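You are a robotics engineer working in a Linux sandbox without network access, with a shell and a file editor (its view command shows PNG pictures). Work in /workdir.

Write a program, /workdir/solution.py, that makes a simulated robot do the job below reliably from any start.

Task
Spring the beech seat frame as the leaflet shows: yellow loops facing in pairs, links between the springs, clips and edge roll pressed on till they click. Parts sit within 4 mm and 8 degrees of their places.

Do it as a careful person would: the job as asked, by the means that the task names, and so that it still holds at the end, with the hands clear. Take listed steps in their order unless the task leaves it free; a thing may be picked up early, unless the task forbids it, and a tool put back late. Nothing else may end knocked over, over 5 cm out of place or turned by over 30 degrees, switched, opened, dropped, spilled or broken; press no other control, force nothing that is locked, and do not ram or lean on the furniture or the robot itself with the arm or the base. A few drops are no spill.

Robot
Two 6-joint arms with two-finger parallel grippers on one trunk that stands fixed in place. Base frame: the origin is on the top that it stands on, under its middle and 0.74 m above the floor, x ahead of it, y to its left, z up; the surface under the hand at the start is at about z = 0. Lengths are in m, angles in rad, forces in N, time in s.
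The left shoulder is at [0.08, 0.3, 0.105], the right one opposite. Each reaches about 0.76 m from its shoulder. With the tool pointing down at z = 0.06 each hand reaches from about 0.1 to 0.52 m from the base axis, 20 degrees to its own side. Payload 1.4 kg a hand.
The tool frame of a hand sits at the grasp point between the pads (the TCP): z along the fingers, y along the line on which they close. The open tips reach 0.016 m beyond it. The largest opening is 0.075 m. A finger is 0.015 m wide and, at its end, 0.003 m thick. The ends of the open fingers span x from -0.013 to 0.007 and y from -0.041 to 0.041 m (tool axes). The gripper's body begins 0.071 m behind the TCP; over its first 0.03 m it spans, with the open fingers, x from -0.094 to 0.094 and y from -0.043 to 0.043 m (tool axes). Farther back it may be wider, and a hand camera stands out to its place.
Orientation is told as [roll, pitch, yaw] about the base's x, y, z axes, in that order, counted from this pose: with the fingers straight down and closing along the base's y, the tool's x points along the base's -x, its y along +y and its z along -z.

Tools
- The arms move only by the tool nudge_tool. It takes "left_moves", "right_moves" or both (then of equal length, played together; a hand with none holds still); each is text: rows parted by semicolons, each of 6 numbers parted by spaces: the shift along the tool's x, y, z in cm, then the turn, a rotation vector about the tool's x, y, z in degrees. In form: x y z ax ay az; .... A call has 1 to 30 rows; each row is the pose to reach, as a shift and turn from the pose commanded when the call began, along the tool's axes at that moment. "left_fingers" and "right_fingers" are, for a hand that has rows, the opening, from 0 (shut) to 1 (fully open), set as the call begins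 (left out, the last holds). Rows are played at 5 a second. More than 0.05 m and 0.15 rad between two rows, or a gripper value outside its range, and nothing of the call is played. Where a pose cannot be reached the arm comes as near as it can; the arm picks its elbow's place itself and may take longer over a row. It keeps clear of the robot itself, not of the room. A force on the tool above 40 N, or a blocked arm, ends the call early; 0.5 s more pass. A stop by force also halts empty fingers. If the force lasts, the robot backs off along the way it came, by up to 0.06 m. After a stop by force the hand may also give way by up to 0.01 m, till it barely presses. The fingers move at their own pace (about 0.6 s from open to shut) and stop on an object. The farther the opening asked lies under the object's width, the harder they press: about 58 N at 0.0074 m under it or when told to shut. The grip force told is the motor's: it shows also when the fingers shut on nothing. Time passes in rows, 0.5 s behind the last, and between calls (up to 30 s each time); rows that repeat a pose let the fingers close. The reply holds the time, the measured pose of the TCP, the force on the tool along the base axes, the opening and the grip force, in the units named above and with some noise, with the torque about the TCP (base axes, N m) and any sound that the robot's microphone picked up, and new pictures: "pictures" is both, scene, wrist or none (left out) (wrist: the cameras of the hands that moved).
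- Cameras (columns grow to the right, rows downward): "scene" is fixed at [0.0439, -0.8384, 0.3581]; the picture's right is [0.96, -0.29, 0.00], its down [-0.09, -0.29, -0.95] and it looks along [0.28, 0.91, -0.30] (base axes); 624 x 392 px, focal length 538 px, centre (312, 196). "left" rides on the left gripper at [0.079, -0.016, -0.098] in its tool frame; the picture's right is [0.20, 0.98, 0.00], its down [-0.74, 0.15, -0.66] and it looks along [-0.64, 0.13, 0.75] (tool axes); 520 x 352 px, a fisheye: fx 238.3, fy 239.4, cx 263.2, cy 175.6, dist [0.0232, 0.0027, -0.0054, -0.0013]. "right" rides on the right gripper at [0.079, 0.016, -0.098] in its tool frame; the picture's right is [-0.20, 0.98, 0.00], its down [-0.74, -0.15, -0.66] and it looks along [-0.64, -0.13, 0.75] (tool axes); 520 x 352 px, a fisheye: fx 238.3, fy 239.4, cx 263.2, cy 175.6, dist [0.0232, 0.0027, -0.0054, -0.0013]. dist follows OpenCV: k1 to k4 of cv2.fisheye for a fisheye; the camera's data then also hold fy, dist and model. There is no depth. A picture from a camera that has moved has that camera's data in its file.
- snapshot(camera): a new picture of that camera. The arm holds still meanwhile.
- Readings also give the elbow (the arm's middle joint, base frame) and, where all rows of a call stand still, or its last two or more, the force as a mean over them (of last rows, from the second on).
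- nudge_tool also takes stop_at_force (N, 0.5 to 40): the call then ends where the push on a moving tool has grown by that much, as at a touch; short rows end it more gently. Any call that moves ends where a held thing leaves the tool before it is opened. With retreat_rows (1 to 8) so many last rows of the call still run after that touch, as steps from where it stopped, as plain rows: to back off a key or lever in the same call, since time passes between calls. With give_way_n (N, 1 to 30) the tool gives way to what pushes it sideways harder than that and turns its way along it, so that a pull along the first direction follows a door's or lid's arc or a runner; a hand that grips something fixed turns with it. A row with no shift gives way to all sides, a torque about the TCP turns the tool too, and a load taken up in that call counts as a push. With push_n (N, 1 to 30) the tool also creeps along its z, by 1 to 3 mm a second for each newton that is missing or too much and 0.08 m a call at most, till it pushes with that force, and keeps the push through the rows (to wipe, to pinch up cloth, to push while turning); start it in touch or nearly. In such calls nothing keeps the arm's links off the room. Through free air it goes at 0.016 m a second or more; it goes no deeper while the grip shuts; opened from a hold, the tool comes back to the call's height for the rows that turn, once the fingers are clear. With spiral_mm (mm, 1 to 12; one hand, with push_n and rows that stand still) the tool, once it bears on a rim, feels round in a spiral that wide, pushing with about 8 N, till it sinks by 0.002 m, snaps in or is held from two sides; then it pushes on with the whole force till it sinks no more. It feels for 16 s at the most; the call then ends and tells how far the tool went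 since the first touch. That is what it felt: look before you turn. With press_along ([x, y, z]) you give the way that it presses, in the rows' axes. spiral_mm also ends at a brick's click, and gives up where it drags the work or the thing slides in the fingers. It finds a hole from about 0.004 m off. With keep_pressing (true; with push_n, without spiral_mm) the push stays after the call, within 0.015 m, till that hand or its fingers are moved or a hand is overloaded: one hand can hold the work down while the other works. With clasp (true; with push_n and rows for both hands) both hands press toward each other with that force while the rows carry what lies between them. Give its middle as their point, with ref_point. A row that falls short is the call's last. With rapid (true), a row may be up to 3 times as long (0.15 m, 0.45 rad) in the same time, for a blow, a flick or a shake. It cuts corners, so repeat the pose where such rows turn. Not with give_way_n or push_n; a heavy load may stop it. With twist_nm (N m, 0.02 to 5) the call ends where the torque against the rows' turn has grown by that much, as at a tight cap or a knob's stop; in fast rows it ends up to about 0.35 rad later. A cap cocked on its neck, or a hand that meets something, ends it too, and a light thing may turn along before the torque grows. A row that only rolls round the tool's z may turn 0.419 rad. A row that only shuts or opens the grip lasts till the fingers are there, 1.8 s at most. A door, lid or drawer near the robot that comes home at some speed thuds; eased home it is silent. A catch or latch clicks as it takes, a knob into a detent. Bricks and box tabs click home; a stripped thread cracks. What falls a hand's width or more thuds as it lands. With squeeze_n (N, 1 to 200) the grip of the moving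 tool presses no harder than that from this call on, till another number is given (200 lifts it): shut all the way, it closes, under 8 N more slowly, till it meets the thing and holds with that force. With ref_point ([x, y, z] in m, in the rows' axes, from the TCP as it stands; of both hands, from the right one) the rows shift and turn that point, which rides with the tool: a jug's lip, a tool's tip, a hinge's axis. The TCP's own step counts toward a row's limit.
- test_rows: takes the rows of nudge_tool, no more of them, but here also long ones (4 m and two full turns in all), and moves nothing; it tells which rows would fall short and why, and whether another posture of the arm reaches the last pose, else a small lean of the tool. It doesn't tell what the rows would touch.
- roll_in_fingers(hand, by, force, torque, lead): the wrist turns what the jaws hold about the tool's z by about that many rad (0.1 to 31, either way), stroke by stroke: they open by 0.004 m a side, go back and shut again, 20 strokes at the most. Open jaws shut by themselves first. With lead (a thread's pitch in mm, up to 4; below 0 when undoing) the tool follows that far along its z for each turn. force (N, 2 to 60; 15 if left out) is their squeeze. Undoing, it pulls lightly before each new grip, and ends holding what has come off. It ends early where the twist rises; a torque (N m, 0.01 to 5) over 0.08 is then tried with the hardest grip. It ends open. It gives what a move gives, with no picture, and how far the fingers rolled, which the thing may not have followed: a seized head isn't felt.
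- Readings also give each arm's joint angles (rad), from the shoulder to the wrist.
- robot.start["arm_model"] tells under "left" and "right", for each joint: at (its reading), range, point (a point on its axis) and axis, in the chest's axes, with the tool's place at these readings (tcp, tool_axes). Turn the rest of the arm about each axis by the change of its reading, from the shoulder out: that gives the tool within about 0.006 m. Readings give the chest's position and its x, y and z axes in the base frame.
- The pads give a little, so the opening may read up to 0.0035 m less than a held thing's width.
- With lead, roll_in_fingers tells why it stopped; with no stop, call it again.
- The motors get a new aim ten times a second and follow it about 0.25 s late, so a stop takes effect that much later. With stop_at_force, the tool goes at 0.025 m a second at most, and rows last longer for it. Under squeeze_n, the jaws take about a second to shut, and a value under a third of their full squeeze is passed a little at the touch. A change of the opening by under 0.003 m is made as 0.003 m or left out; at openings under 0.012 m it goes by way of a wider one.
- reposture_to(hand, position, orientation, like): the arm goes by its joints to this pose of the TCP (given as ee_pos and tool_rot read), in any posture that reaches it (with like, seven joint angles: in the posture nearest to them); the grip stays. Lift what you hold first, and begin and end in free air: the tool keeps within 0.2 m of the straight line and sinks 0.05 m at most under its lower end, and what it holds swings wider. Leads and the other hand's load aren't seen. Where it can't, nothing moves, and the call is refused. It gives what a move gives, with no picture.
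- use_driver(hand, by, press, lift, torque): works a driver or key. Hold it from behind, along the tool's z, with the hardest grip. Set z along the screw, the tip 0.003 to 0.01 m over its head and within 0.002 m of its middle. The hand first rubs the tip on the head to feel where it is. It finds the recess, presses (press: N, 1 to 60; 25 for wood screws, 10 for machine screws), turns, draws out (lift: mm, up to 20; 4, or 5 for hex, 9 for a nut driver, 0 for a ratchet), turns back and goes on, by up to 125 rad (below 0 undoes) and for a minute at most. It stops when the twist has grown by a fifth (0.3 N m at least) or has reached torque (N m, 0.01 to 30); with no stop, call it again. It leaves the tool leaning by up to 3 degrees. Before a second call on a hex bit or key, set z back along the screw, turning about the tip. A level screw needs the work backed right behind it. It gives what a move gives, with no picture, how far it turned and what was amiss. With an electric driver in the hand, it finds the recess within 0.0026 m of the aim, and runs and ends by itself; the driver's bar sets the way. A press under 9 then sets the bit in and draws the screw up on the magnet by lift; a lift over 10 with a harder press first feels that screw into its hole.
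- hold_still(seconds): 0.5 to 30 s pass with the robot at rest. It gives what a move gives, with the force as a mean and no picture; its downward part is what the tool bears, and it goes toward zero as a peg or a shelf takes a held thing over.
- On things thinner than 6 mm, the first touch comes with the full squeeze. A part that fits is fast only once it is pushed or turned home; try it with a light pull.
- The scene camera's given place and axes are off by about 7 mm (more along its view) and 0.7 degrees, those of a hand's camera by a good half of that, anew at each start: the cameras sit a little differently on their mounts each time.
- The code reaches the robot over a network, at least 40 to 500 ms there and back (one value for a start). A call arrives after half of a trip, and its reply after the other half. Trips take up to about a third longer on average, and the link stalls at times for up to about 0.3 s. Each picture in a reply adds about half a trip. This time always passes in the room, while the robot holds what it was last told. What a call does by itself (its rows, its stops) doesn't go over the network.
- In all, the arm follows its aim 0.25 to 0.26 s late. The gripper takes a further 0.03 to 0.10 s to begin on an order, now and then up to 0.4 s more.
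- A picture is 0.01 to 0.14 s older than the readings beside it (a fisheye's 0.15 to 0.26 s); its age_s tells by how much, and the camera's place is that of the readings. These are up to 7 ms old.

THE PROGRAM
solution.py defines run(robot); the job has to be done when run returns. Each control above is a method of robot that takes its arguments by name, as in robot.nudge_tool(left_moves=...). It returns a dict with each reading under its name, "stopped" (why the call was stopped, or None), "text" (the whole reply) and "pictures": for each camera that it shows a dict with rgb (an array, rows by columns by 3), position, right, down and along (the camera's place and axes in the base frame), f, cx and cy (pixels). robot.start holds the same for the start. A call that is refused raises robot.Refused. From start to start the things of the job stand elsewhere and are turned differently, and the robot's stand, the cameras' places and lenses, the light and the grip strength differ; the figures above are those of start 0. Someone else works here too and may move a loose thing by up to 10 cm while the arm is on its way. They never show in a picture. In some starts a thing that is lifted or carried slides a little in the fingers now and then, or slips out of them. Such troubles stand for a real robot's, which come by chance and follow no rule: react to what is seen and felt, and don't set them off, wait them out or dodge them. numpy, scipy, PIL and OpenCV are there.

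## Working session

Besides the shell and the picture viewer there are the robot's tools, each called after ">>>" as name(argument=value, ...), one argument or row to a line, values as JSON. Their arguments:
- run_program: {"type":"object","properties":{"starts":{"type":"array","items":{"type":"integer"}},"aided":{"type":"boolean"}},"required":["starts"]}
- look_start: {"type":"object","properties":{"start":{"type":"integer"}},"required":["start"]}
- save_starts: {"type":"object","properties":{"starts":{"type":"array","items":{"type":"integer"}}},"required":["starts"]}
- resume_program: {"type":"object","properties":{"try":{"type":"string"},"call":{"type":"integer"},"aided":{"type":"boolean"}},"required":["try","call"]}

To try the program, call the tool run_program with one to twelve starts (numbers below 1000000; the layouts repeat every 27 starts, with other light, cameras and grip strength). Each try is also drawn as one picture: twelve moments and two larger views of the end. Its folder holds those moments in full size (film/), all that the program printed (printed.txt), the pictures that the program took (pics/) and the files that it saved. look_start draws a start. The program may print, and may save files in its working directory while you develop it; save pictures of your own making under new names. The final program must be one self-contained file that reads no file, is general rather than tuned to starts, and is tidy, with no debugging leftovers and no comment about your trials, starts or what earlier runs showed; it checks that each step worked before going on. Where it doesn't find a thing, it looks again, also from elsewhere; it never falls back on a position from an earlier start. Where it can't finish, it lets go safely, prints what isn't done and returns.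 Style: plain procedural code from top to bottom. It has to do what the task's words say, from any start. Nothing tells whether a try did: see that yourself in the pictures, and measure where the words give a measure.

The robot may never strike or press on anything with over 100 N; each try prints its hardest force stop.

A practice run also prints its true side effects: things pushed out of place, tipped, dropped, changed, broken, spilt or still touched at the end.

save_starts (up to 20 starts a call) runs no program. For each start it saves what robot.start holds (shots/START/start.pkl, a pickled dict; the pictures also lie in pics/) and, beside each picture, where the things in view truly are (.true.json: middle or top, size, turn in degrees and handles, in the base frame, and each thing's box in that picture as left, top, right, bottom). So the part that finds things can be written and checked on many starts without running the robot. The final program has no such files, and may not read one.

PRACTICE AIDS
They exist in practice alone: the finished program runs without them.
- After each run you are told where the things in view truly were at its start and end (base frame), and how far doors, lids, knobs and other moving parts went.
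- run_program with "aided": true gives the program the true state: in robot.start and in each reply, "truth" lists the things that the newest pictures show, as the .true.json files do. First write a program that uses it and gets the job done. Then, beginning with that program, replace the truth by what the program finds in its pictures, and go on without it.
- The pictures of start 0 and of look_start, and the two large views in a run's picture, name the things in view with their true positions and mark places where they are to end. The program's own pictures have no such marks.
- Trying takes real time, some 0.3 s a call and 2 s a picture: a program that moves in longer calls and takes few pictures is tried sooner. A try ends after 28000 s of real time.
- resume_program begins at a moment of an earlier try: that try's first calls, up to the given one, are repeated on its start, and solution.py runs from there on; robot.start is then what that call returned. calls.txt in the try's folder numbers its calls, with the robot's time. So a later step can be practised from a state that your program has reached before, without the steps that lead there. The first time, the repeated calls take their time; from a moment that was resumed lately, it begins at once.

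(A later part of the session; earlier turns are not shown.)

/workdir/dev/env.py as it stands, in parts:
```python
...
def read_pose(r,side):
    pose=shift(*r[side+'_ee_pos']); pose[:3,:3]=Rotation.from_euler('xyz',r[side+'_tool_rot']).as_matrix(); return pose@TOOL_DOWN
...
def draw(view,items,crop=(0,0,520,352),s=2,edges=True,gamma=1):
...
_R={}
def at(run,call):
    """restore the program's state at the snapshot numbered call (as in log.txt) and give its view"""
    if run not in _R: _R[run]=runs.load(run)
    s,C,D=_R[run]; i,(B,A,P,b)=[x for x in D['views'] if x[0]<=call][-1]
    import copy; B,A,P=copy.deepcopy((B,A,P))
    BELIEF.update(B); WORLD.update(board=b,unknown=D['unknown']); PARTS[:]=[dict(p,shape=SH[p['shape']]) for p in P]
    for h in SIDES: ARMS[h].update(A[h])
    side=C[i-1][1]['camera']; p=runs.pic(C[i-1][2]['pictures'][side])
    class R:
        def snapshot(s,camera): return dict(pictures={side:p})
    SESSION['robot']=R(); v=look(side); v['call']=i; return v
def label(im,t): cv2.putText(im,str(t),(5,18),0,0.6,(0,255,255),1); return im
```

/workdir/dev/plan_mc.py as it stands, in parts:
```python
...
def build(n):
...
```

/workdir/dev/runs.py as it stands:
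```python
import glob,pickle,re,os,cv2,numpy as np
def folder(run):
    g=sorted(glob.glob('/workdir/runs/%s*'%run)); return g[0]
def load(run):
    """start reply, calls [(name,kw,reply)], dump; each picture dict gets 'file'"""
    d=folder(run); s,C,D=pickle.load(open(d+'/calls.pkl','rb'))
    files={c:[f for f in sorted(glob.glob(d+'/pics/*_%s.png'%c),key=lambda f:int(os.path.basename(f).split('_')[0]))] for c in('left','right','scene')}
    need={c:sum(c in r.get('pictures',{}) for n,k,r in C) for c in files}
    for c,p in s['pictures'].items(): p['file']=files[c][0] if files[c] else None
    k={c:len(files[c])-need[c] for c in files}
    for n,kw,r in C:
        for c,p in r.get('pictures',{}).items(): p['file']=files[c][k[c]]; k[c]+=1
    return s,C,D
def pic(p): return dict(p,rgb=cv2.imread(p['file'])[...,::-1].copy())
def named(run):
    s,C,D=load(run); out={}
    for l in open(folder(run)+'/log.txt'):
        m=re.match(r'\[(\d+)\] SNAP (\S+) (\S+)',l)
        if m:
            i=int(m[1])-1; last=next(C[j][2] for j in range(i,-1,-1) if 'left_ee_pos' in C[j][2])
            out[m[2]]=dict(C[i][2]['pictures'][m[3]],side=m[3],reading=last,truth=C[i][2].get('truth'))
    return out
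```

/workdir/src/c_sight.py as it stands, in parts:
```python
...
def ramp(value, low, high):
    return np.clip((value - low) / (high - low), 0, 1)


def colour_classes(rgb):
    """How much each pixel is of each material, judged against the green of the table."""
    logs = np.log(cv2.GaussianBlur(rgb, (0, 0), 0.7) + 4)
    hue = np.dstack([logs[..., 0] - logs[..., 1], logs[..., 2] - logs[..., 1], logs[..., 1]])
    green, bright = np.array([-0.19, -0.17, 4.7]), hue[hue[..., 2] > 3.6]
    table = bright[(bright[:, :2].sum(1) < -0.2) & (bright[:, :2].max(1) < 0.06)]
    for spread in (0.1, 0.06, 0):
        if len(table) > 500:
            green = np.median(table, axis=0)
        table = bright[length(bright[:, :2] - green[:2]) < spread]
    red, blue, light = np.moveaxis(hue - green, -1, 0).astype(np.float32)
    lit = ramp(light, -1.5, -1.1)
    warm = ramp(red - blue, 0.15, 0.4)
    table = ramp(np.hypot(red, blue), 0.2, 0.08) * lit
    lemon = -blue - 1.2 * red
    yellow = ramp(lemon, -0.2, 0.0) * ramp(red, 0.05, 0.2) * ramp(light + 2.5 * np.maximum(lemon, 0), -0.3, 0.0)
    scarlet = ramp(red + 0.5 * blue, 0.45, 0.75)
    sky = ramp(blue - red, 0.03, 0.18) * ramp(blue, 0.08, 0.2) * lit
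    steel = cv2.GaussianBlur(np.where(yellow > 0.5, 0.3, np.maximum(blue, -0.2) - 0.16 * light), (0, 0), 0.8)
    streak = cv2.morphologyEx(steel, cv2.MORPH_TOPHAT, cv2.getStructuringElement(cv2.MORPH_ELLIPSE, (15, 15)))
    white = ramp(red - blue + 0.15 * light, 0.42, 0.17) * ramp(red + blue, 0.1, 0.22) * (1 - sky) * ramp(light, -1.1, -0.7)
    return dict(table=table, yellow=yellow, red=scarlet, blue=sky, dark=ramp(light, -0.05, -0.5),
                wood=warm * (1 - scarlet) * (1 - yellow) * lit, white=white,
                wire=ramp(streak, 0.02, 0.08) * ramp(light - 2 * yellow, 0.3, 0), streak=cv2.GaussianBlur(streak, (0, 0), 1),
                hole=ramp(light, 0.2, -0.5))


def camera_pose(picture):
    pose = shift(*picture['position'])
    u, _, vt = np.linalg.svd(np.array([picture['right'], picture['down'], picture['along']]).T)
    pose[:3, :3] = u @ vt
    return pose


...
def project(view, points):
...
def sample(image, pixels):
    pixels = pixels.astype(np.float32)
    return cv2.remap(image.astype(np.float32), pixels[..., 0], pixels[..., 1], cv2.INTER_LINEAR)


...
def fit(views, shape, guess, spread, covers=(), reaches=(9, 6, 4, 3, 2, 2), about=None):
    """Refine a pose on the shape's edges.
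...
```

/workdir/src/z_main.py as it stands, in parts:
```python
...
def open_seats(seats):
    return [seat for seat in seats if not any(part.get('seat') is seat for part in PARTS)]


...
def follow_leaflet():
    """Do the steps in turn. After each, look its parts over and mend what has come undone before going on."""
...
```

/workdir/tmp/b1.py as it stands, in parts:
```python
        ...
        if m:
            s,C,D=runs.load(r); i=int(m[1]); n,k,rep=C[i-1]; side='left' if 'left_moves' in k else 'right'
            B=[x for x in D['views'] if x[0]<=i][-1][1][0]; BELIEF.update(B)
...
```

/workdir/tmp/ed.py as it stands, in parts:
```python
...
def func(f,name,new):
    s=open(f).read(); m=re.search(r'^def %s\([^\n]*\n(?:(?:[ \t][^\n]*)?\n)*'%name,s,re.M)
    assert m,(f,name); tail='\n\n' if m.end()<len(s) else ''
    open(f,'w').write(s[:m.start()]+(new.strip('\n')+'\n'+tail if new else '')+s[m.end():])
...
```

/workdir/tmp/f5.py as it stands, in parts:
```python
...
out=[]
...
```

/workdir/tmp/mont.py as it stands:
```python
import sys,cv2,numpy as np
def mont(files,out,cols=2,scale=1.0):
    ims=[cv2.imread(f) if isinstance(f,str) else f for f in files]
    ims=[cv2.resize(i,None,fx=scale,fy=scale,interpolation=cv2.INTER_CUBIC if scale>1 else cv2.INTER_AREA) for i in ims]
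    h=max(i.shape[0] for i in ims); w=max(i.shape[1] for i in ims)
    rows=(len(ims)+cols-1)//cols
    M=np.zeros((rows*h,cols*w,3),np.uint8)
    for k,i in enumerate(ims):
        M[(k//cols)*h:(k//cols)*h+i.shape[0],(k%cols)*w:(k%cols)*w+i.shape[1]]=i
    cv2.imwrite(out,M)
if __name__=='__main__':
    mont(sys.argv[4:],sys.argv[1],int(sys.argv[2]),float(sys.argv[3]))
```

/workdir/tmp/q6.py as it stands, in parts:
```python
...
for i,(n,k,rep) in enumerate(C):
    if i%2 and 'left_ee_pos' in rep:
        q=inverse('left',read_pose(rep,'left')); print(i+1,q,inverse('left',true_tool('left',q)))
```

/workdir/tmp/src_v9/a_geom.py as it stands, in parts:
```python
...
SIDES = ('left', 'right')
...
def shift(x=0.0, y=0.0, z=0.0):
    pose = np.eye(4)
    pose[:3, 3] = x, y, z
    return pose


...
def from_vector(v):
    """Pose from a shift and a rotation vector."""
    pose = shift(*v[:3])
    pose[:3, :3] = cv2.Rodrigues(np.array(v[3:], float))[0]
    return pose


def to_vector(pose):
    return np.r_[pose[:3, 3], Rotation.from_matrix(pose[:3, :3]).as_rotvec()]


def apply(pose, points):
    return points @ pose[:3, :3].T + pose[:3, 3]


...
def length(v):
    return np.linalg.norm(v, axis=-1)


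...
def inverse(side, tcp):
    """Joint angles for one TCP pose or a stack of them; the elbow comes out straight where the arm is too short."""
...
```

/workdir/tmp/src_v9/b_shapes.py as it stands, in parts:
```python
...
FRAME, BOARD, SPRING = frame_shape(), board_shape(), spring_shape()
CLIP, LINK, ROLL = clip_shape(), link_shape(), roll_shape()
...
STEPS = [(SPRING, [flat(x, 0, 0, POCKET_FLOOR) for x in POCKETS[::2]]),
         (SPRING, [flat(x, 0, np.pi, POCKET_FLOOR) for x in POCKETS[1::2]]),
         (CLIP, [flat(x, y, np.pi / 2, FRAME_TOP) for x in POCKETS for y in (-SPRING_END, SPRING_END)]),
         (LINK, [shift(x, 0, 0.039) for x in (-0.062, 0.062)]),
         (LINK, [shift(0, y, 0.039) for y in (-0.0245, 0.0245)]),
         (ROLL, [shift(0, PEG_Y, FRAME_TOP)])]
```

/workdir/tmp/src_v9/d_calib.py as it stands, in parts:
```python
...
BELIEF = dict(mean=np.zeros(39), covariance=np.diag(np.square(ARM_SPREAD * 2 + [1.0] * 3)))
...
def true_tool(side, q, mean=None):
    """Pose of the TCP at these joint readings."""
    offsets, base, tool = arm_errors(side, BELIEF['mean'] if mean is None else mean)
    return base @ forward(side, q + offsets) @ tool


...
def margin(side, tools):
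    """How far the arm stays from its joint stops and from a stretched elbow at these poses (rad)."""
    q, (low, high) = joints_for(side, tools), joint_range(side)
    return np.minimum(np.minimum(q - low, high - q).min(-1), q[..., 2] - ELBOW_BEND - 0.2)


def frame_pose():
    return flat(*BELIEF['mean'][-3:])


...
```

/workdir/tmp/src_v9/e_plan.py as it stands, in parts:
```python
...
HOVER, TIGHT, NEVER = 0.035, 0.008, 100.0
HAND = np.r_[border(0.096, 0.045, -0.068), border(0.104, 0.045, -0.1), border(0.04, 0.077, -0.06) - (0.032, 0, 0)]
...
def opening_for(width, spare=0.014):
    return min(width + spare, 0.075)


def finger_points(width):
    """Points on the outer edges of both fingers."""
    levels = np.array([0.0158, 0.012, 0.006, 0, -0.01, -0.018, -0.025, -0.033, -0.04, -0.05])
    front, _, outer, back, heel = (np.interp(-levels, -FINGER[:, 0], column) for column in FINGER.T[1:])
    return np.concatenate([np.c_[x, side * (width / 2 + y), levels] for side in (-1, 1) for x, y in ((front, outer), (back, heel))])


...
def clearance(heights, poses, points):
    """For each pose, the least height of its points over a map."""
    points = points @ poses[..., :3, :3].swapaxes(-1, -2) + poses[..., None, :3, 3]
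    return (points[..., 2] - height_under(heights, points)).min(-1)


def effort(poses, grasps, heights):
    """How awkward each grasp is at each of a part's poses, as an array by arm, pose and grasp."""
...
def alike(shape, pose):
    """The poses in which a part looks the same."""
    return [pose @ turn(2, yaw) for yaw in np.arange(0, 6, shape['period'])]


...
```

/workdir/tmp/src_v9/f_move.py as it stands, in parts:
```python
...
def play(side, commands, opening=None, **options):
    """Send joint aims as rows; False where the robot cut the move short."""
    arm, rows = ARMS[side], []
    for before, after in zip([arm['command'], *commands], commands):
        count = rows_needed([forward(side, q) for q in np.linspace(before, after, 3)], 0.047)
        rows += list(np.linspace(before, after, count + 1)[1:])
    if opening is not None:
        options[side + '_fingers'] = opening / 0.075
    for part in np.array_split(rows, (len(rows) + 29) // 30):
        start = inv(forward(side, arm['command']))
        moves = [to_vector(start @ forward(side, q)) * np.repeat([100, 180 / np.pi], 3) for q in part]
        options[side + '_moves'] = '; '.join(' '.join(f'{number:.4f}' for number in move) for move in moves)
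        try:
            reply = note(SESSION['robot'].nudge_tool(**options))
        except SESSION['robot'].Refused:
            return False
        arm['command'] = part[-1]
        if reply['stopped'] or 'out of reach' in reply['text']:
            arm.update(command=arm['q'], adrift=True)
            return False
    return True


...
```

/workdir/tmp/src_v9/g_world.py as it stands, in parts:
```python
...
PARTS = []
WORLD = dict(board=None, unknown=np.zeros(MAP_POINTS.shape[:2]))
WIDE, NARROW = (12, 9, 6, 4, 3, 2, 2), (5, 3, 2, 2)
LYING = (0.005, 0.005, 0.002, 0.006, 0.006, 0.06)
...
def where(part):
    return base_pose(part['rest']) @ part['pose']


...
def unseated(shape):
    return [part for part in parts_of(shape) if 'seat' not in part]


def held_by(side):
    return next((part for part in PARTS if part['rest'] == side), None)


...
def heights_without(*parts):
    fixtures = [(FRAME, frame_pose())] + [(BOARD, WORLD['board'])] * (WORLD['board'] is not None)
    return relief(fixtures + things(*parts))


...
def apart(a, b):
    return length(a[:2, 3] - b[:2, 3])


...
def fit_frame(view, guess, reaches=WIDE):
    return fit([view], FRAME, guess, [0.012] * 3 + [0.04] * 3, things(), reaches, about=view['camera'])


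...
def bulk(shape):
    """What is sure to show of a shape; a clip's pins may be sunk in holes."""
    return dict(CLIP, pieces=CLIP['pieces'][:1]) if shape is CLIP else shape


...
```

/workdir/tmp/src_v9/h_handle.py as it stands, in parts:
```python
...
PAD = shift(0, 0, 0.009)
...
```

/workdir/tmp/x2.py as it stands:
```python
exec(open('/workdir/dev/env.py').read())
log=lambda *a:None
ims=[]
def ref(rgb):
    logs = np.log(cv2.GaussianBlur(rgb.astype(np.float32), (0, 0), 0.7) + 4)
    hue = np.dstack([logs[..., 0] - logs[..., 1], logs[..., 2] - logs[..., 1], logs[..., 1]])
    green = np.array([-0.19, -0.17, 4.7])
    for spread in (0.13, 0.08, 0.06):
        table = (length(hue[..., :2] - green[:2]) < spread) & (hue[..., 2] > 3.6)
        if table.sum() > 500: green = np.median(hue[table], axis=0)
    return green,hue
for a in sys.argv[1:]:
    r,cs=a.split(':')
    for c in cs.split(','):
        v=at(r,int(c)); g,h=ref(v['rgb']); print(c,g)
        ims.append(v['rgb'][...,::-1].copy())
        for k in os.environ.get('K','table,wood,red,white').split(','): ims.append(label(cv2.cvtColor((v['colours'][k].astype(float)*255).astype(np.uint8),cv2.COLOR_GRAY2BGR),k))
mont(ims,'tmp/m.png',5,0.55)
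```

```bash
cd /workdir && cat > tmp/x5.py <<'E'
exec(open('/workdir/dev/env.py').read())
# x5.py run:calls  raw crops with all link/clip beliefs
ims=[]; s=float(os.environ.get('S',1.5)); crop=eval(os.environ.get('CROP','(0,0,520,290)'))
log=lambda *a:None
for a in sys.argv[1:]:
    r,cs=a.split(':')
    for c in cs.split(','):
        v=at(r,int(c))
        it=[(p['shape'],where(p)) for p in PARTS if p['shape']['name'] in os.environ.get('SH','link')]
        ims.append(label(draw(v,it,s=s,crop=crop),'%s %d'%(r,v['call'])))
mont(ims,'tmp/m.png',int(os.environ.get('COLS',2)),1)
E
S=1.25 COLS=3 CROP="(60,20,460,280)" python3 tmp/x5.py 038_start101:273,277,281,290,299,308,314,323,343,345,352,359
```

```text
(no output)
```

View /workdir/tmp/m.png

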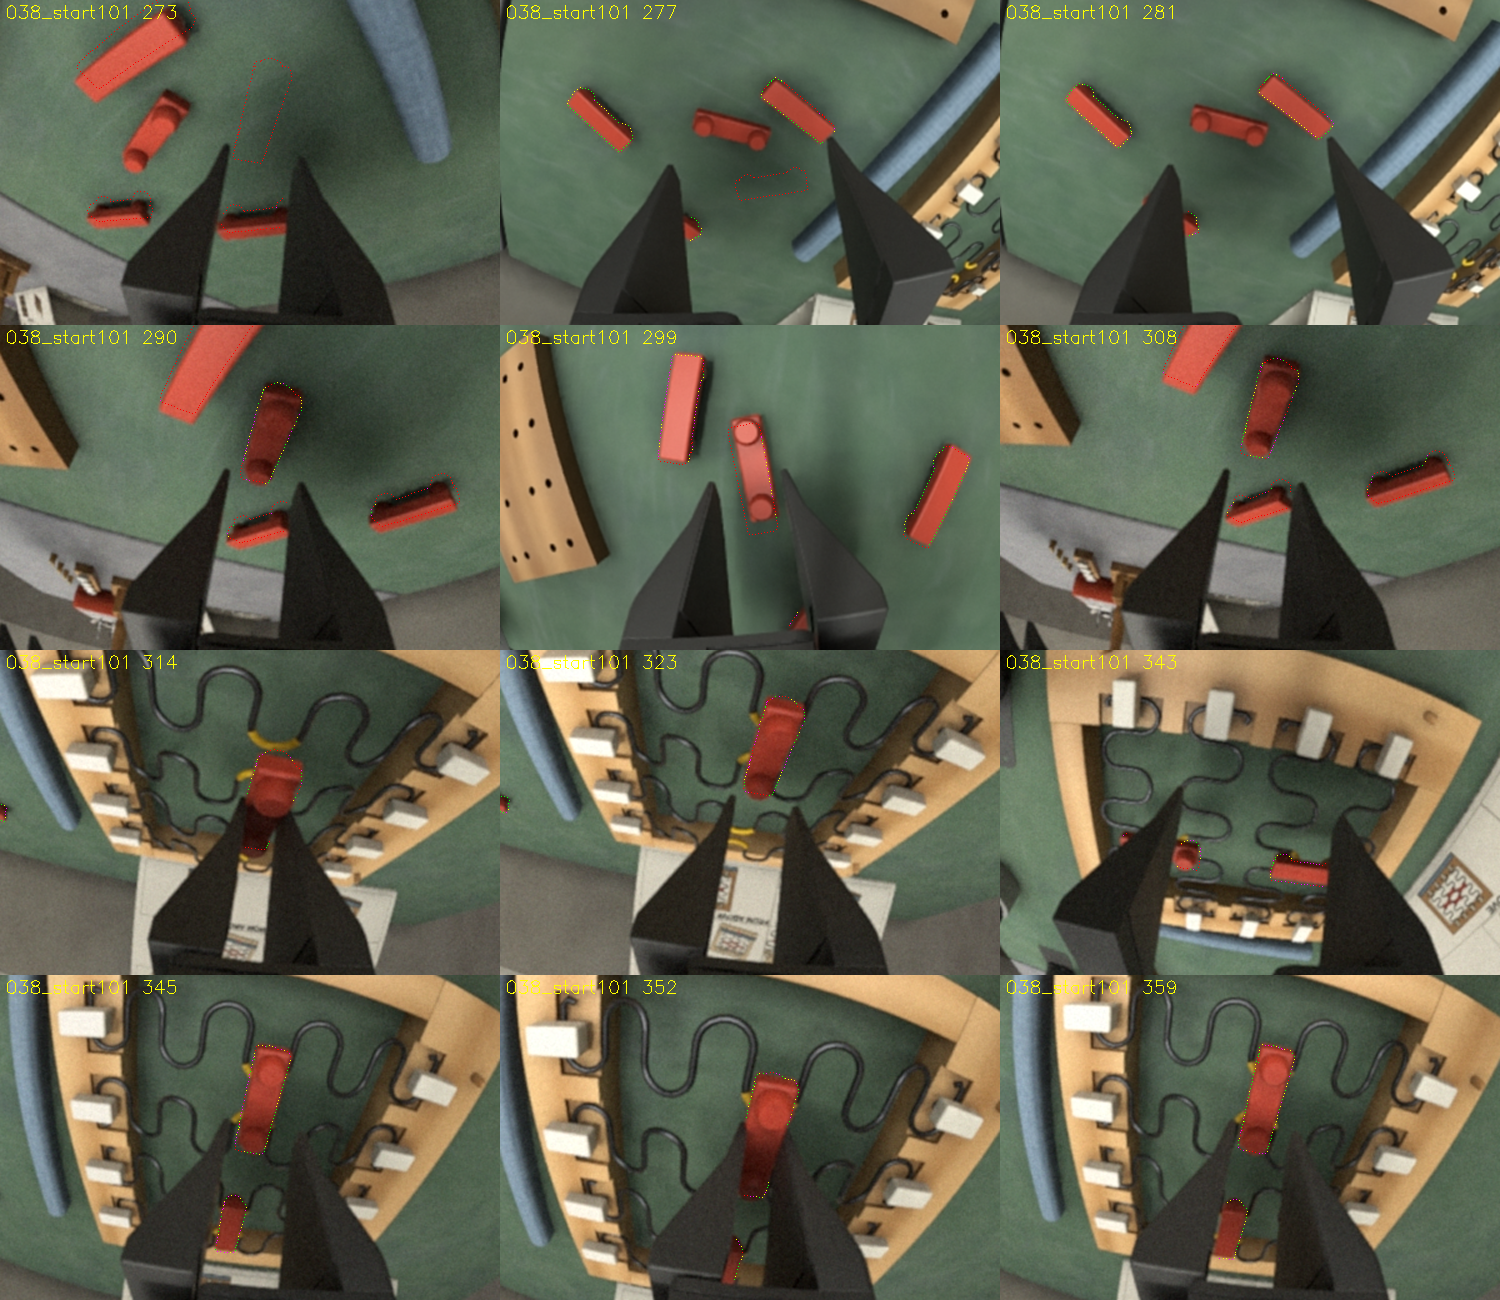

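```bash
cd /workdir && cat > tmp/x6.py <<'E'
exec(open('/workdir/dev/env.py').read())
# x6.py run x y [from to]: top-down crops of a place in all views that show it
log=lambda *a:None
run=sys.argv[1]; x,y=map(float,sys.argv[2:4]); lo,hi=map(int,sys.argv[4:6]) if len(sys.argv)>4 else (0,9999)
s,Cc,D=runs.load(run); ims=[]; R=float(os.environ.get('R',0.11))
g=np.linspace(-R,R,160); P=np.dstack([x-g[:,None]+0*g,y-g[None]+0*g[:,None],np.full((160,160),0.01)])
for i,_ in D['views']:
    if not lo<=i<=hi: continue
    v=at(run,i); px=project(v,P); ok=sample(1-v['blind'],px)
    if ok[40:120,40:120].mean()>0.8 and apart(v['camera'],shift(x,y))<0.4:
        ims.append(label(sample(v['rgb'],px).astype(np.uint8)[...,::-1].copy(),'%d%s'%(i,v['side'][0])))
print(len(ims)); mont(ims[-48:],'tmp/m.png',8,1)
E
python3 tmp/x6.py 038_start101 0.40 -0.10 0 280; grep -n "=====\|TEXT" runs/038_start101/log.txt | head -30 | cut -c1-140
```

```text
11
40:[45] ===== spring left cost 2.5 False width 0.0285 lean -0 at [-0.  0.] [0.227 0.572 0.494] [-0.093  0.   ] 
44:[55] ===== spring left cost 0.0 True width 0.0285 lean -0 at [ 0. -0.] [ 0.195  0.613 -0.241] [-0.093  0.   ] 
56:[71] ===== spring left cost 0.0 True width 0.0285 lean -0 at [ 0. -0.] [0.08  0.536 0.134] [0.031 0.   ] 
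73:[91] ===== spring left cost 0.3 True width 0.0285 lean 10 at [-0.  0.] [0.435 0.599 0.163] [-0.031  0.   ] 
87:[105] ===== spring left cost 0.0 True width 0.0285 lean 5 at [-0.  0.] [0.348 0.612 0.044] [0.093 0.   ] 
117:[127] ===== clip left cost 1.3 True width 0.032 lean 20 at [0. 0.] [ 0.191 -0.198  0.322] [-0.093   0.1103] 
128:[141] TEXT ['heard: snap'] None
131:[144] ===== clip left cost 1.2 True width 0.016 lean -15 at [-0.  0.] [ 0.175 -0.158  0.326] [ 0.093  -0.1103] 
143:[158] TEXT ['heard: snap'] None
147:[161] ===== clip right cost 0.4 True width 0.016 lean 15 at [-0.  0.] [ 0.229 -0.14   0.328] [0.031  0.1103] 
158:[175] TEXT ['heard: snap'] None
161:[178] ===== clip right cost 0.2 True width 0.016 lean 10 at [-0.  0.] [ 0.247 -0.178  0.326] [0.093  0.1103] 
171:[191] TEXT ['heard: snap'] None
174:[194] ===== clip left cost 0.0 True width 0.016 lean -5 at [-0.  0.] [ 0.165 -0.11   0.327] [-0.093  -0.1103] 
188:[210] TEXT ['heard: snap'] None
191:[213] ===== clip left cost 0.0 True width 0.016 lean -0 at [ 0. -0.] [ 0.214 -0.095  0.327] [-0.031   0.1103] 
201:[226] TEXT ['heard: snap'] None
204:[229] ===== clip left cost 0.0 True width 0.016 lean -0 at [-0.  0.] [ 0.147 -0.069  0.327] [-0.031  -0.1103] 
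217:[243] TEXT ['heard: snap'] None
220:[246] ===== clip left cost 0.0 True width 0.016 lean -0 at [-0.  0.] [ 0.2   -0.051  0.329] [ 0.031  -0.1103] 
230:[259] TEXT ['heard: snap'] None
241:[269] ===== link left cost 0.4 True width 0.018 lean 15 at [-0.  0.] [ 0.413 -0.061 -0.812] [-0.062  0.   ] 
261:[285] ===== link left cost 1.1 True width 0.018 lean 25 at [-0.  0.] [ 0.386 -0.123 -1.327] [0.062 0.   ] 
266:[294] ===== link right cost 1.7 True width 0.018 lean -25 at [-0.  0.] [ 0.388 -0.124 -1.317] [0.062 0.   ] 
276:[303] ===== link left cost 2.1 True width 0.018 lean 25 at [-0.  0.] [ 0.387 -0.123 -1.315] [0.062 0.   ] 
293:[323] ===== link left cost 0.3 True width 0.018 lean 10 at [ 0. -0.] [ 0.341 -0.084  1.457] [-0.062  0.   ] 
310:[343] ===== link left cost 0.0 True width 0.018 lean -0 at [-0.  0.] [0.251 0.201 0.118] [0.062 0.   ] 
326:[359] ===== link right cost 3.1 False width 0.018 lean 15 at [ 0. -0.] [ 0.504 -0.123 -1.873] [ 0.     -0.0245] 
332:[373] ===== link left cost 0.1 True width 0.018 lean 5 at [-0.  0.] [ 0.308 -0.066 -1.153] [ 0.     -0.0245] 
347:[392] ===== link right cost 2.5 False width 0.018 lean -0 at [ 0. -0.] [ 0.431 -0.221 -1.939] [0.     0.0245] 
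```

View /workdir/tmp/m.png

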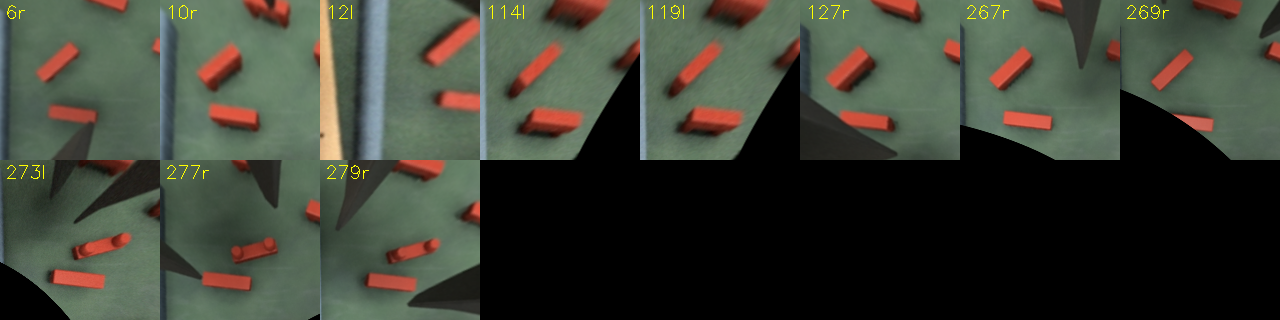

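```bash
cd /workdir && cat > tmp/x7.py <<'E'
exec(open('/workdir/dev/env.py').read())
log=lambda *a:None
run='038_start101'; s,Cc,D=runs.load(run); at(run,269)
last=None
for i in range(266,273):
    n,kw,r=Cc[i]
    if n=='snapshot': print(i+1,'snap',kw); continue
    side='left' if 'left_moves' in kw or kw.get('hand')=='left' else 'right'
    j=i-1
    while 'left_ee_pos' not in Cc[j][2]: j-=1
    print(i+1,n,side,'t',r['time'],r.get('heard'),r['stopped'],np.round(r[side+'_ee_pos'],3))
    if n=='nudge_tool':
        P0=read_pose(Cc[j][2],side); rows=np.array([[float(x) for x in row.split()] for row in kw[side+'_moves'].split(';')])
        T=[true_tool(side,inverse(side,P0@from_vector(x/np.repeat([100,180/np.pi],3)))) for x in rows]
        pts=np.r_[HAND,finger_points(0.05)]
        print('   lowest',np.round([apply(t,pts)[:,2].min() for t in T],3)); print('   xy',np.round([t[:2,3] for t in T[::3]],2).tolist())
E
python3 tmp/x7.py; grep -l "track link 0.0\|track link 0.[0-3]" runs/0[23]*/log.txt | grep -v "03[012]_"
```

```text
267 snap {'camera': 'right'}
268 nudge_tool right t 715.4 None None [ 0.44 -0.1   0.12]
   lowest [0.11 0.11 0.11 0.11 0.11 0.11 0.1  0.1  0.1  0.11 0.1  0.11 0.1  0.1  0.1  0.1 ]
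   xy [[0.34, -0.19], [0.35, -0.13], [0.42, -0.09], [0.43, -0.09], [0.42, -0.09], [0.42, -0.09]]
269 snap {'camera': 'right'}
270 nudge_tool right t 721.6 None None [ 0.19 -0.49  0.17]
   lowest [0.12 0.14 0.17 0.16 0.16 0.16 0.17 0.17 0.17 0.17 0.17 0.17 0.17 0.17 0.17 0.17 0.17 0.17 0.17 0.17 0.14 0.14]
   xy [[0.45, -0.08], [0.44, -0.09], [0.36, -0.13], [0.26, -0.18], [0.26, -0.27], [0.25, -0.39], [0.18, -0.48], [0.18, -0.48]]
271 nudge_tool left t 725.8 None None [0.32 0.07 0.14]
   lowest [0.14 0.14 0.14 0.14 0.14 0.13 0.13 0.13 0.13 0.12 0.12 0.12 0.12 0.12 0.11 0.11 0.11]
   xy [[0.18, 0.49], [0.23, 0.47], [0.29, 0.41], [0.33, 0.33], [0.35, 0.23], [0.32, 0.13]]
272 nudge_tool left t 729.6 None None [ 0.41 -0.09  0.07]
   lowest [0.11 0.11 0.11 0.11 0.11 0.11 0.08 0.04 0.04 0.05 0.04 0.05 0.04 0.05 0.04 0.04]
   xy [[0.29, 0.07], [0.36, -0.01], [0.41, -0.06], [0.42, -0.05], [0.41, -0.06], [0.41, -0.06]]
273 snap {'camera': 'left'}
runs/024_start13/log.txt
runs/024_start20/log.txt
runs/024_start22/log.txt
runs/025_start33/log.txt
runs/025_start40/log.txt
runs/025_start47/log.txt
runs/027_start37/log.txt
runs/027_start44/log.txt
runs/027_start84/log.txt
runs/028_start51/log.txt
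runs/028_start53/log.txt
runs/028_start55/log.txt
runs/028_start63/log.txt
runs/028_start74/log.txt
runs/029_start49/log.txt
runs/029_start62/log.txt
runs/029_start64/log.txt
runs/033_start40/log.txt
runs/033_start65/log.txt
runs/033_start69/log.txt
runs/033_start78/log.txt
runs/037_start86/log.txt
runs/037_start88/log.txt
runs/038_start101/log.txt
runs/038_start90/log.txt
runs/038_start97/log.txt
```

```bash
cd /workdir
grep -n "no frame\|FIND\|FAILED" runs/038_start103/log.txt | cut -d: -f2- | tr '\n' ';' | cut -c1-1800; c=$(grep "no frame 0.[456]" runs/038_start103/log.txt | sed 's/\[\([0-9]*\)\].*/\1/' | awk '$1>40' | uniq | head -6 | paste -sd,); echo; echo $c; K=table,wood,yellow,white python3 tmp/x2.py 038_start103:$c
```

```text
[22] no frame 0.55 176;[22] no frame 0.0 0;[22] no frame 0.22 5;[22] no frame 0.0 0;[69] FIND frame;[102] FIND frame;[106] FIND board;[284] no frame 0.63 207;[284] FIND frame;[303] no frame 0.61 203;[303] FIND frame;[321] FIND frame;[336] no frame 0.48 101;[336] FIND frame;[346] no frame 0.54 111;[346] FIND frame;[356] no frame 0.54 112;[356] FIND frame;[366] no frame 0.52 104;[366] FIND frame;[370] no frame 0.58 246;[376] no frame 0.48 113;[376] FIND frame;[386] PLACING FAILED;[420] no frame 0.57 155;[420] FIND frame;[430] no frame 0.5 122;[430] FIND frame;[438] no frame 0.46 128;[438] FIND frame;[454] FIND frame;[465] GRIP FAILED;[486] FIND frame;

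284,303,336,346,356,366
284 [-0.12 -0.21  4.8 ]
303 [-0.12 -0.21  4.94]
336 [-0.12 -0.22  4.83]
346 [-0.12 -0.22  4.79]
356 [-0.12 -0.22  4.78]
366 [-0.12 -0.22  4.75]
```

View /workdir/tmp/m.png

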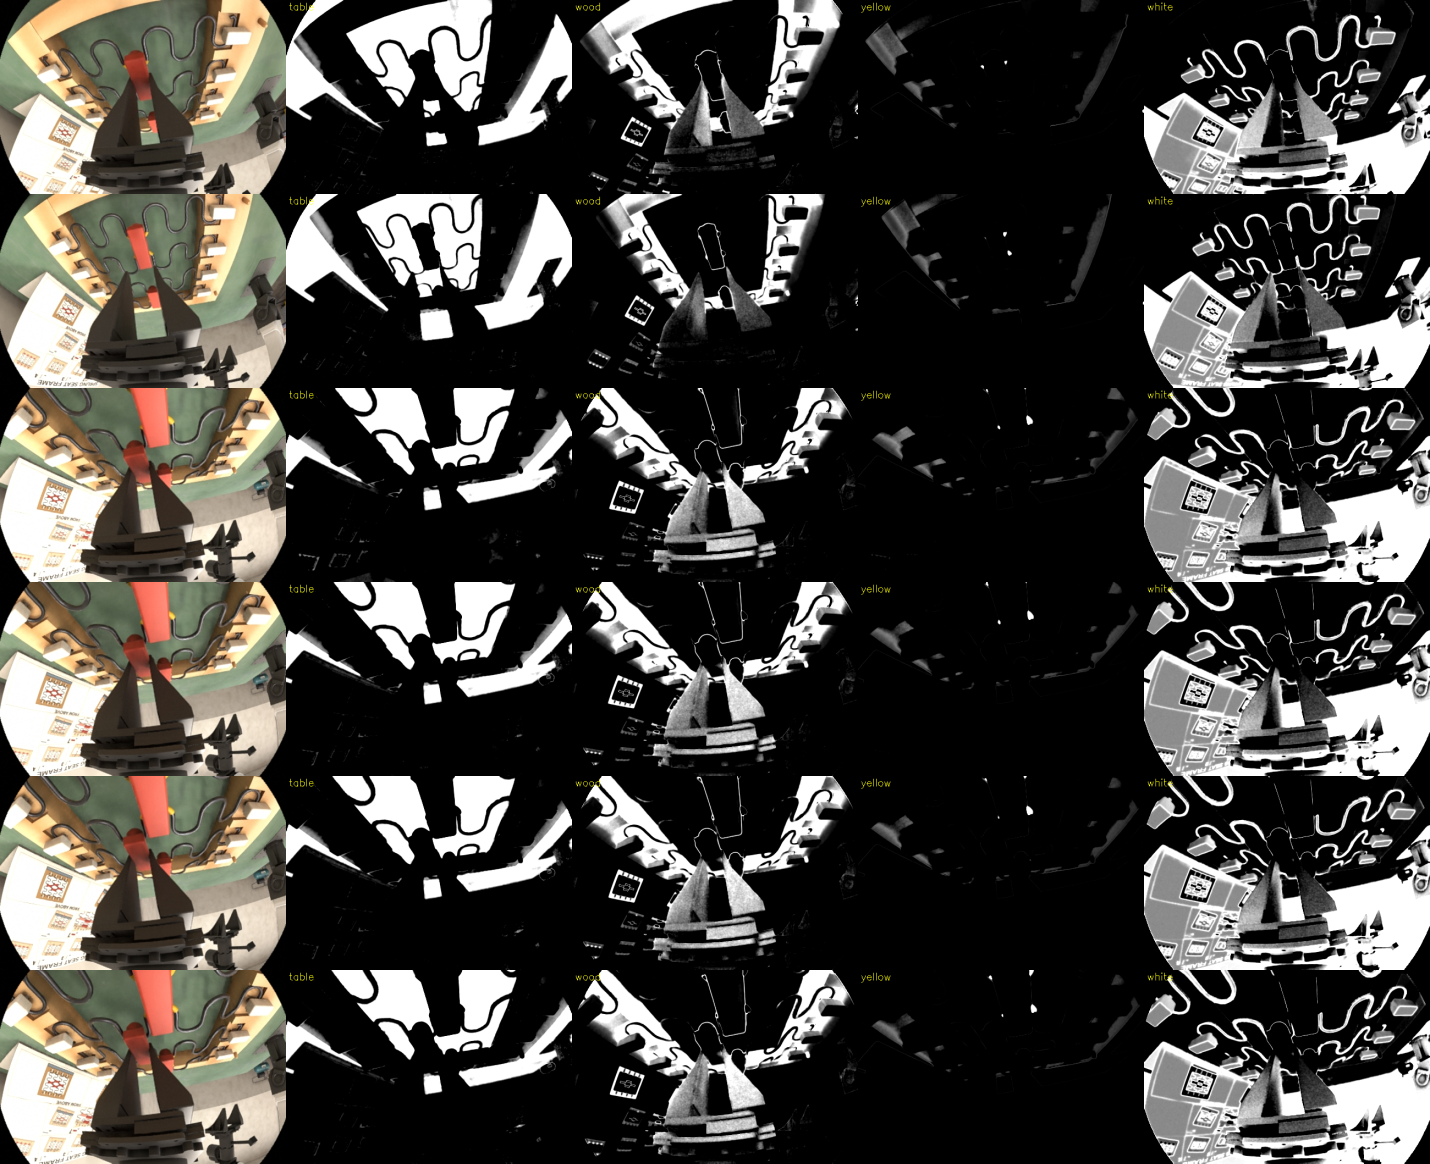

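```bash
cd /workdir && cp src/c_sight.py tmp/c_before.py && python3 - <<'E'
exec(open('tmp/ed.py').read())
func(C,'colour_classes','''def colour_classes(rgb):
    """How much each pixel is of each material, judged against the green of the table. Beech may be overexposed."""
    smooth = cv2.GaussianBlur(rgb, (0, 0), 0.7)
    logs, burnt = np.log(smooth + 4), ramp(smooth[..., 0], 230, 250)
    hue = np.dstack([logs[..., 0] - logs[..., 1], logs[..., 2] - logs[..., 1], logs[..., 1]])
    green, usable = np.array([-0.19, -0.17, 4.7]), hue[(hue[..., 2] > 3.6) & (burnt == 0)]
    table = usable[(usable[:, :2].sum(1) < -0.2) & (usable[:, :2].max(1) < 0.06)]
    for spread in (0.1, 0.06, 0):
        if len(table) > 500:
            green = np.median(table, axis=0)
        table = usable[length(usable[:, :2] - green[:2]) < spread]
    red, blue, light = np.moveaxis(hue - green, -1, 0).astype(np.float32)
    lit = ramp(light, -1.5, -1.1)
    table = ramp(np.hypot(red, blue), 0.2, 0.08) * lit * (1 - burnt)
    lemon = -blue - 1.2 * red
    yellow = ramp(lemon, -0.2, 0.0) * ramp(red, 0.05, 0.2) * ramp(light + 2.5 * np.maximum(lemon, 0), -0.3, 0.0)
    scarlet = ramp(red + 0.5 * blue, 0.45, 0.75)
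    sky = ramp(blue - red, 0.03, 0.18) * ramp(blue, 0.08, 0.2) * lit
    steel = cv2.GaussianBlur(np.where(yellow > 0.5, 0.3, np.maximum(blue, -0.2) - 0.16 * light), (0, 0), 0.8)
    streak = cv2.morphologyEx(steel, cv2.MORPH_TOPHAT, cv2.getStructuringElement(cv2.MORPH_ELLIPSE, (15, 15)))
    white = ramp(red - blue + 0.15 * light, 0.42, 0.17) * ramp(red + blue, 0.1, 0.22) * (1 - sky) * ramp(light, -1.1, -0.7)
    wood = np.maximum(ramp(red - blue, 0.15, 0.4) * (1 - yellow) * lit, burnt * ramp(blue, 0.14, 0.04)) * (1 - scarlet)
    return dict(table=table, yellow=yellow, red=scarlet, blue=sky, dark=ramp(light, -0.05, -0.5), wood=wood, white=white,
                wire=ramp(streak, 0.02, 0.08) * ramp(light - 2 * yellow, 0.3, 0), streak=cv2.GaussianBlur(streak, (0, 0), 1),
                hole=ramp(light, 0.2, -0.5))
''')
E
cat > tmp/x8.py <<'E'
exec(open('/workdir/dev/env.py').read())
# x8.py RUN.. : fit shares with the former and the present colour classes
log=lambda *a:None
new=colour_classes; src=open(os.environ.get('OLD','/workdir/tmp/src_v9/c_sight.py')).read(); exec(src[src.index('def colour_classes'):src.index('def camera_pose')]); old_=colour_classes
for run in sys.argv[1:]:
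    run,_,only=run.partition(':')
    s,Cc,D=runs.load(run); out={}
    ids=[i for i,_ in D['views'] if i>38 and (not only or Cc[i-1][1]['camera']==only)][:110]
    for i in ids[::int(os.environ.get('STEP',3))]:
        row={}
        for k,f in enumerate((old_,new)):
            colour_classes=f; v=at(run,i)
            if apart(v['tool'],frame_pose())<0.2:
                F=fit_frame(v,frame_pose()); row.setdefault('frame',[]).append(F['share'])
            if apart(v['tool'],WORLD['board'])<0.12:
                bodies=[(apply(c['pose'],CLIP['pieces'][0]),'white') for c in PARTS if c['rest']=='board']
                row.setdefault('board',[]).append(fit([v],dict(BOARD,details=bodies),WORLD['board'],LYING,reaches=WIDE[1:])['share'])
            h=held_by(v['side'])
            if h: row.setdefault(h['shape']['name'][:4],[]).append(fit([v],bulk(h['shape']),where(h),(0.0015,0.0005,0.0007,.02,0.02,0.008),reaches=NARROW,about=v['tool']@PAD)['share'])
        for k,x in row.items(): out.setdefault(k,[]).append(x)
    print(run,only,' '.join('%s %d: %.2f/%.2f>%.2f/%.2f'%(k,len(x),np.mean(x,0)[0],np.min(x,0)[0],np.mean(x,0)[1],np.min(x,0)[1]) for k,x in sorted(out.items())),flush=True)
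    _R.clear()
E
export OMP_NUM_THREADS=1; python3 tmp/x8.py 038_start103 038_start104:left 025_start45:left 029_start110 037_start93 & python3 tmp/x8.py 037_start95 025_start38 029_start59 038_start106 025_start22 ; wait
```

```text
037_start95  board 3: 0.94/0.91>0.94/0.91 clip 8: 0.78/0.60>0.78/0.60 edge 1: 0.95/0.95>0.95/0.95 frame 19: 0.95/0.72>0.95/0.71 link 3: 0.98/0.94>0.96/0.92 spri 3: 0.94/0.91>0.94/0.91
038_start103  board 4: 0.96/0.93>0.96/0.92 clip 6: 0.89/0.81>0.89/0.81 edge 1: 0.95/0.95>0.95/0.95 frame 28: 0.81/0.46>0.97/0.90 link 11: 0.91/0.77>0.91/0.77 spri 4: 0.92/0.88>0.92/0.88
025_start38  board 4: 0.94/0.86>0.94/0.86 clip 7: 0.79/0.56>0.79/0.60 edge 1: 0.97/0.97>0.97/0.97 frame 18: 0.95/0.72>0.95/0.74 link 2: 0.87/0.79>0.87/0.79 spri 5: 0.91/0.81>0.91/0.81
038_start104 left clip 12: 0.35/0.08>0.83/0.74 frame 33: 0.57/0.25>0.90/0.78 spri 16: 0.83/0.11>0.90/0.10
029_start59  board 3: 0.91/0.87>0.92/0.90 clip 7: 0.70/0.57>0.70/0.57 edge 3: 0.92/0.88>0.92/0.88 frame 20: 0.92/0.63>0.93/0.75 link 2: 0.98/0.98>0.98/0.98 spri 3: 0.92/0.88>0.92/0.88
025_start45 left board 4: 0.94/0.92>0.94/0.92 edge 1: 0.97/0.97>0.97/0.97 frame 7: 0.94/0.70>0.99/0.96 spri 3: 0.91/0.85>0.91/0.85
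038_start106  board 2: 0.95/0.91>0.95/0.91 clip 11: 0.71/0.44>0.71/0.44 edge 1: 0.80/0.80>0.82/0.82 frame 22: 0.96/0.89>0.96/0.90 link 4: 0.92/0.73>0.93/0.77 spri 3: 0.94/0.93>0.94/0.92
029_start110  clip 10: 0.77/0.23>0.77/0.23 edge 1: 0.88/0.88>0.88/0.88 frame 21: 0.94/0.71>0.96/0.80 link 2: 0.95/0.93>0.94/0.93 spri 4: 0.94/0.87>0.94/0.87
025_start22  board 1: 0.91/0.91>0.91/0.91 clip 8: 0.87/0.76>0.87/0.74 edge 1: 0.91/0.91>0.91/0.91 frame 22: 0.94/0.80>0.94/0.81 link 4: 0.87/0.75>0.88/0.75 spri 4: 0.92/0.86>0.92/0.86
037_start93  board 9: 0.88/0.77>0.88/0.77 clip 2: 0.93/0.90>0.93/0.90 edge 1: 0.95/0.95>0.95/0.95 frame 13: 0.89/0.57>0.95/0.72 link 2: 0.92/0.83>0.92/0.83 spri 4: 0.94/0.92>0.94/0.92
```

```bash
cd /workdir; cat > tmp/x9.py <<'E'
import sys
n=int(sys.argv[1]); sys.argv=sys.argv[:1]; __name__='x'
exec(open('/workdir/dev/plan_mc.py').read())
w,what=build(n); follow_leaflet()
shape,seats=next((s,open_seats(x)) for s,x in STEPS if open_seats(x))
print(what,shape['name'],'frame',BELIEF['mean'][-3:],'err L',BELIEF['mean'][:12],'R',BELIEF['mean'][18:30])
for part in unseated(shape):
    H=heights_without(part); G=part['grasps']; print('part',to_vector(where(part))[[0,1,5]],part['rest'])
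    c=effort([where(part)]+[frame_pose()@p for p in alike(shape,seats[0])],G,H)
    for a in (0,1):
        for j,nm in enumerate(('pick','seat','seat2')):
            k=c[a,j].argmin(); g=G[k]; t=([where(part)]+[frame_pose()@p for p in alike(shape,seats[0])])[j]
            T=np.array([t@g['tool'] for g in G]); m=np.minimum(margin(SIDES[a],T),margin(SIDES[a],shift(z=HOVER)@T)+.03)
            cl=np.array([min(clearance(H,x,HAND),clearance(H,x,finger_points(opening_for(g['width'],TIGHT)))) for x,g in zip(T,G)])
            print('  ',SIDES[a],nm,'best %.1f'%c[a,j,k],'n ok',(c[a,j]<100).sum(),'best margin %.2f'%m.max(),'clear ones',(cl>.001).sum(),'margin among clear %.2f'%(m[cl>.001].max() if (cl>.001).any() else -9))
M=np.maximum(heights_without(),WORLD['unknown'])
im=cv2.applyColorMap(np.clip(M/0.1*255,0,255).astype(np.uint8),cv2.COLORMAP_JET)
cv2.imwrite('/workdir/tmp/m%d.png'%n,cv2.resize(im.transpose(1,0,2)[::-1,::-1],None,fx=1.3,fy=1.3,interpolation=cv2.INTER_NEAREST))
E
export OMP_NUM_THREADS=1; python3 tmp/x9.py 55 > tmp/o1.txt & python3 tmp/x9.py 190 > tmp/o2.txt; wait; cat tmp/o1.txt tmp/o2.txt; python3 -c "
import cv2,numpy as np
cv2.imwrite('tmp/m.png',np.hstack([cv2.imread('tmp/m55.png'),cv2.imread('tmp/m190.png')]))"
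```

```text
- edge roll frame [0.31 0.21 0.01] err L [ 0.02  0.01 -0.    0.02  0.01  0.01  0.    0.   -0.    0.   -0.01 -0.  ] R [-0.02  0.01 -0.01  0.03 -0.03 -0.06 -0.   -0.   -0.   -0.01 -0.01 -0.  ]
part [ 0.39  0.02 -3.12] table
   left pick best 104.0 n ok 0 best margin 1.00 clear ones 0 margin among clear -9.00
   left seat best 0.0 n ok 34 best margin 0.92 clear ones 79 margin among clear 0.92
   left seat2 best 0.0 n ok 34 best margin 0.92 clear ones 79 margin among clear 0.92
   right pick best 104.1 n ok 0 best margin 0.97 clear ones 0 margin among clear -9.00
   right seat best 0.2 n ok 28 best margin 0.70 clear ones 79 margin among clear 0.70
   right seat2 best 0.2 n ok 28 best margin 0.70 clear ones 79 margin among clear 0.70
board(-40,-59) link frame [ 0.32  0.21 -0.  ] err L [ 0.01  0.01 -0.    0.06 -0.02 -0.01  0.01  0.   -0.01  0.   -0.01 -0.  ] R [-0.01  0.01 -0.01  0.02  0.   -0.05 -0.01 -0.   -0.01 -0.   -0.01 -0.  ]
part [ 0.49 -0.09 -1.5 ] table
   left pick best 106.4 n ok 0 best margin 0.57 clear ones 0 margin among clear -9.00
   left seat best 0.0 n ok 31 best margin 0.75 clear ones 58 margin among clear 0.75
   left seat2 best 0.0 n ok 31 best margin 0.75 clear ones 58 margin among clear 0.75
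   right pick best 100.5 n ok 0 best margin 1.18 clear ones 0 margin among clear -9.00
   right seat best 1.3 n ok 5 best margin 0.85 clear ones 58 margin among clear 0.85
   right seat2 best 1.3 n ok 5 best margin 0.85 clear ones 58 margin among clear 0.85
part [ 0.49 -0.09 -1.49] table
   left pick best 106.4 n ok 0 best margin 0.60 clear ones 0 margin among clear -9.00
   left seat best 0.0 n ok 31 best margin 0.75 clear ones 58 margin among clear 0.75
   left seat2 best 0.0 n ok 31 best margin 0.75 clear ones 58 margin among clear 0.75
   right pick best 100.5 n ok 0 best margin 1.19 clear ones 0 margin among clear -9.00
   right seat best 1.3 n ok 5 best margin 0.85 clear ones 58 margin among clear 0.85
   right seat2 best 1.3 n ok 5 best margin 0.85 clear ones 58 margin among clear 0.85
```

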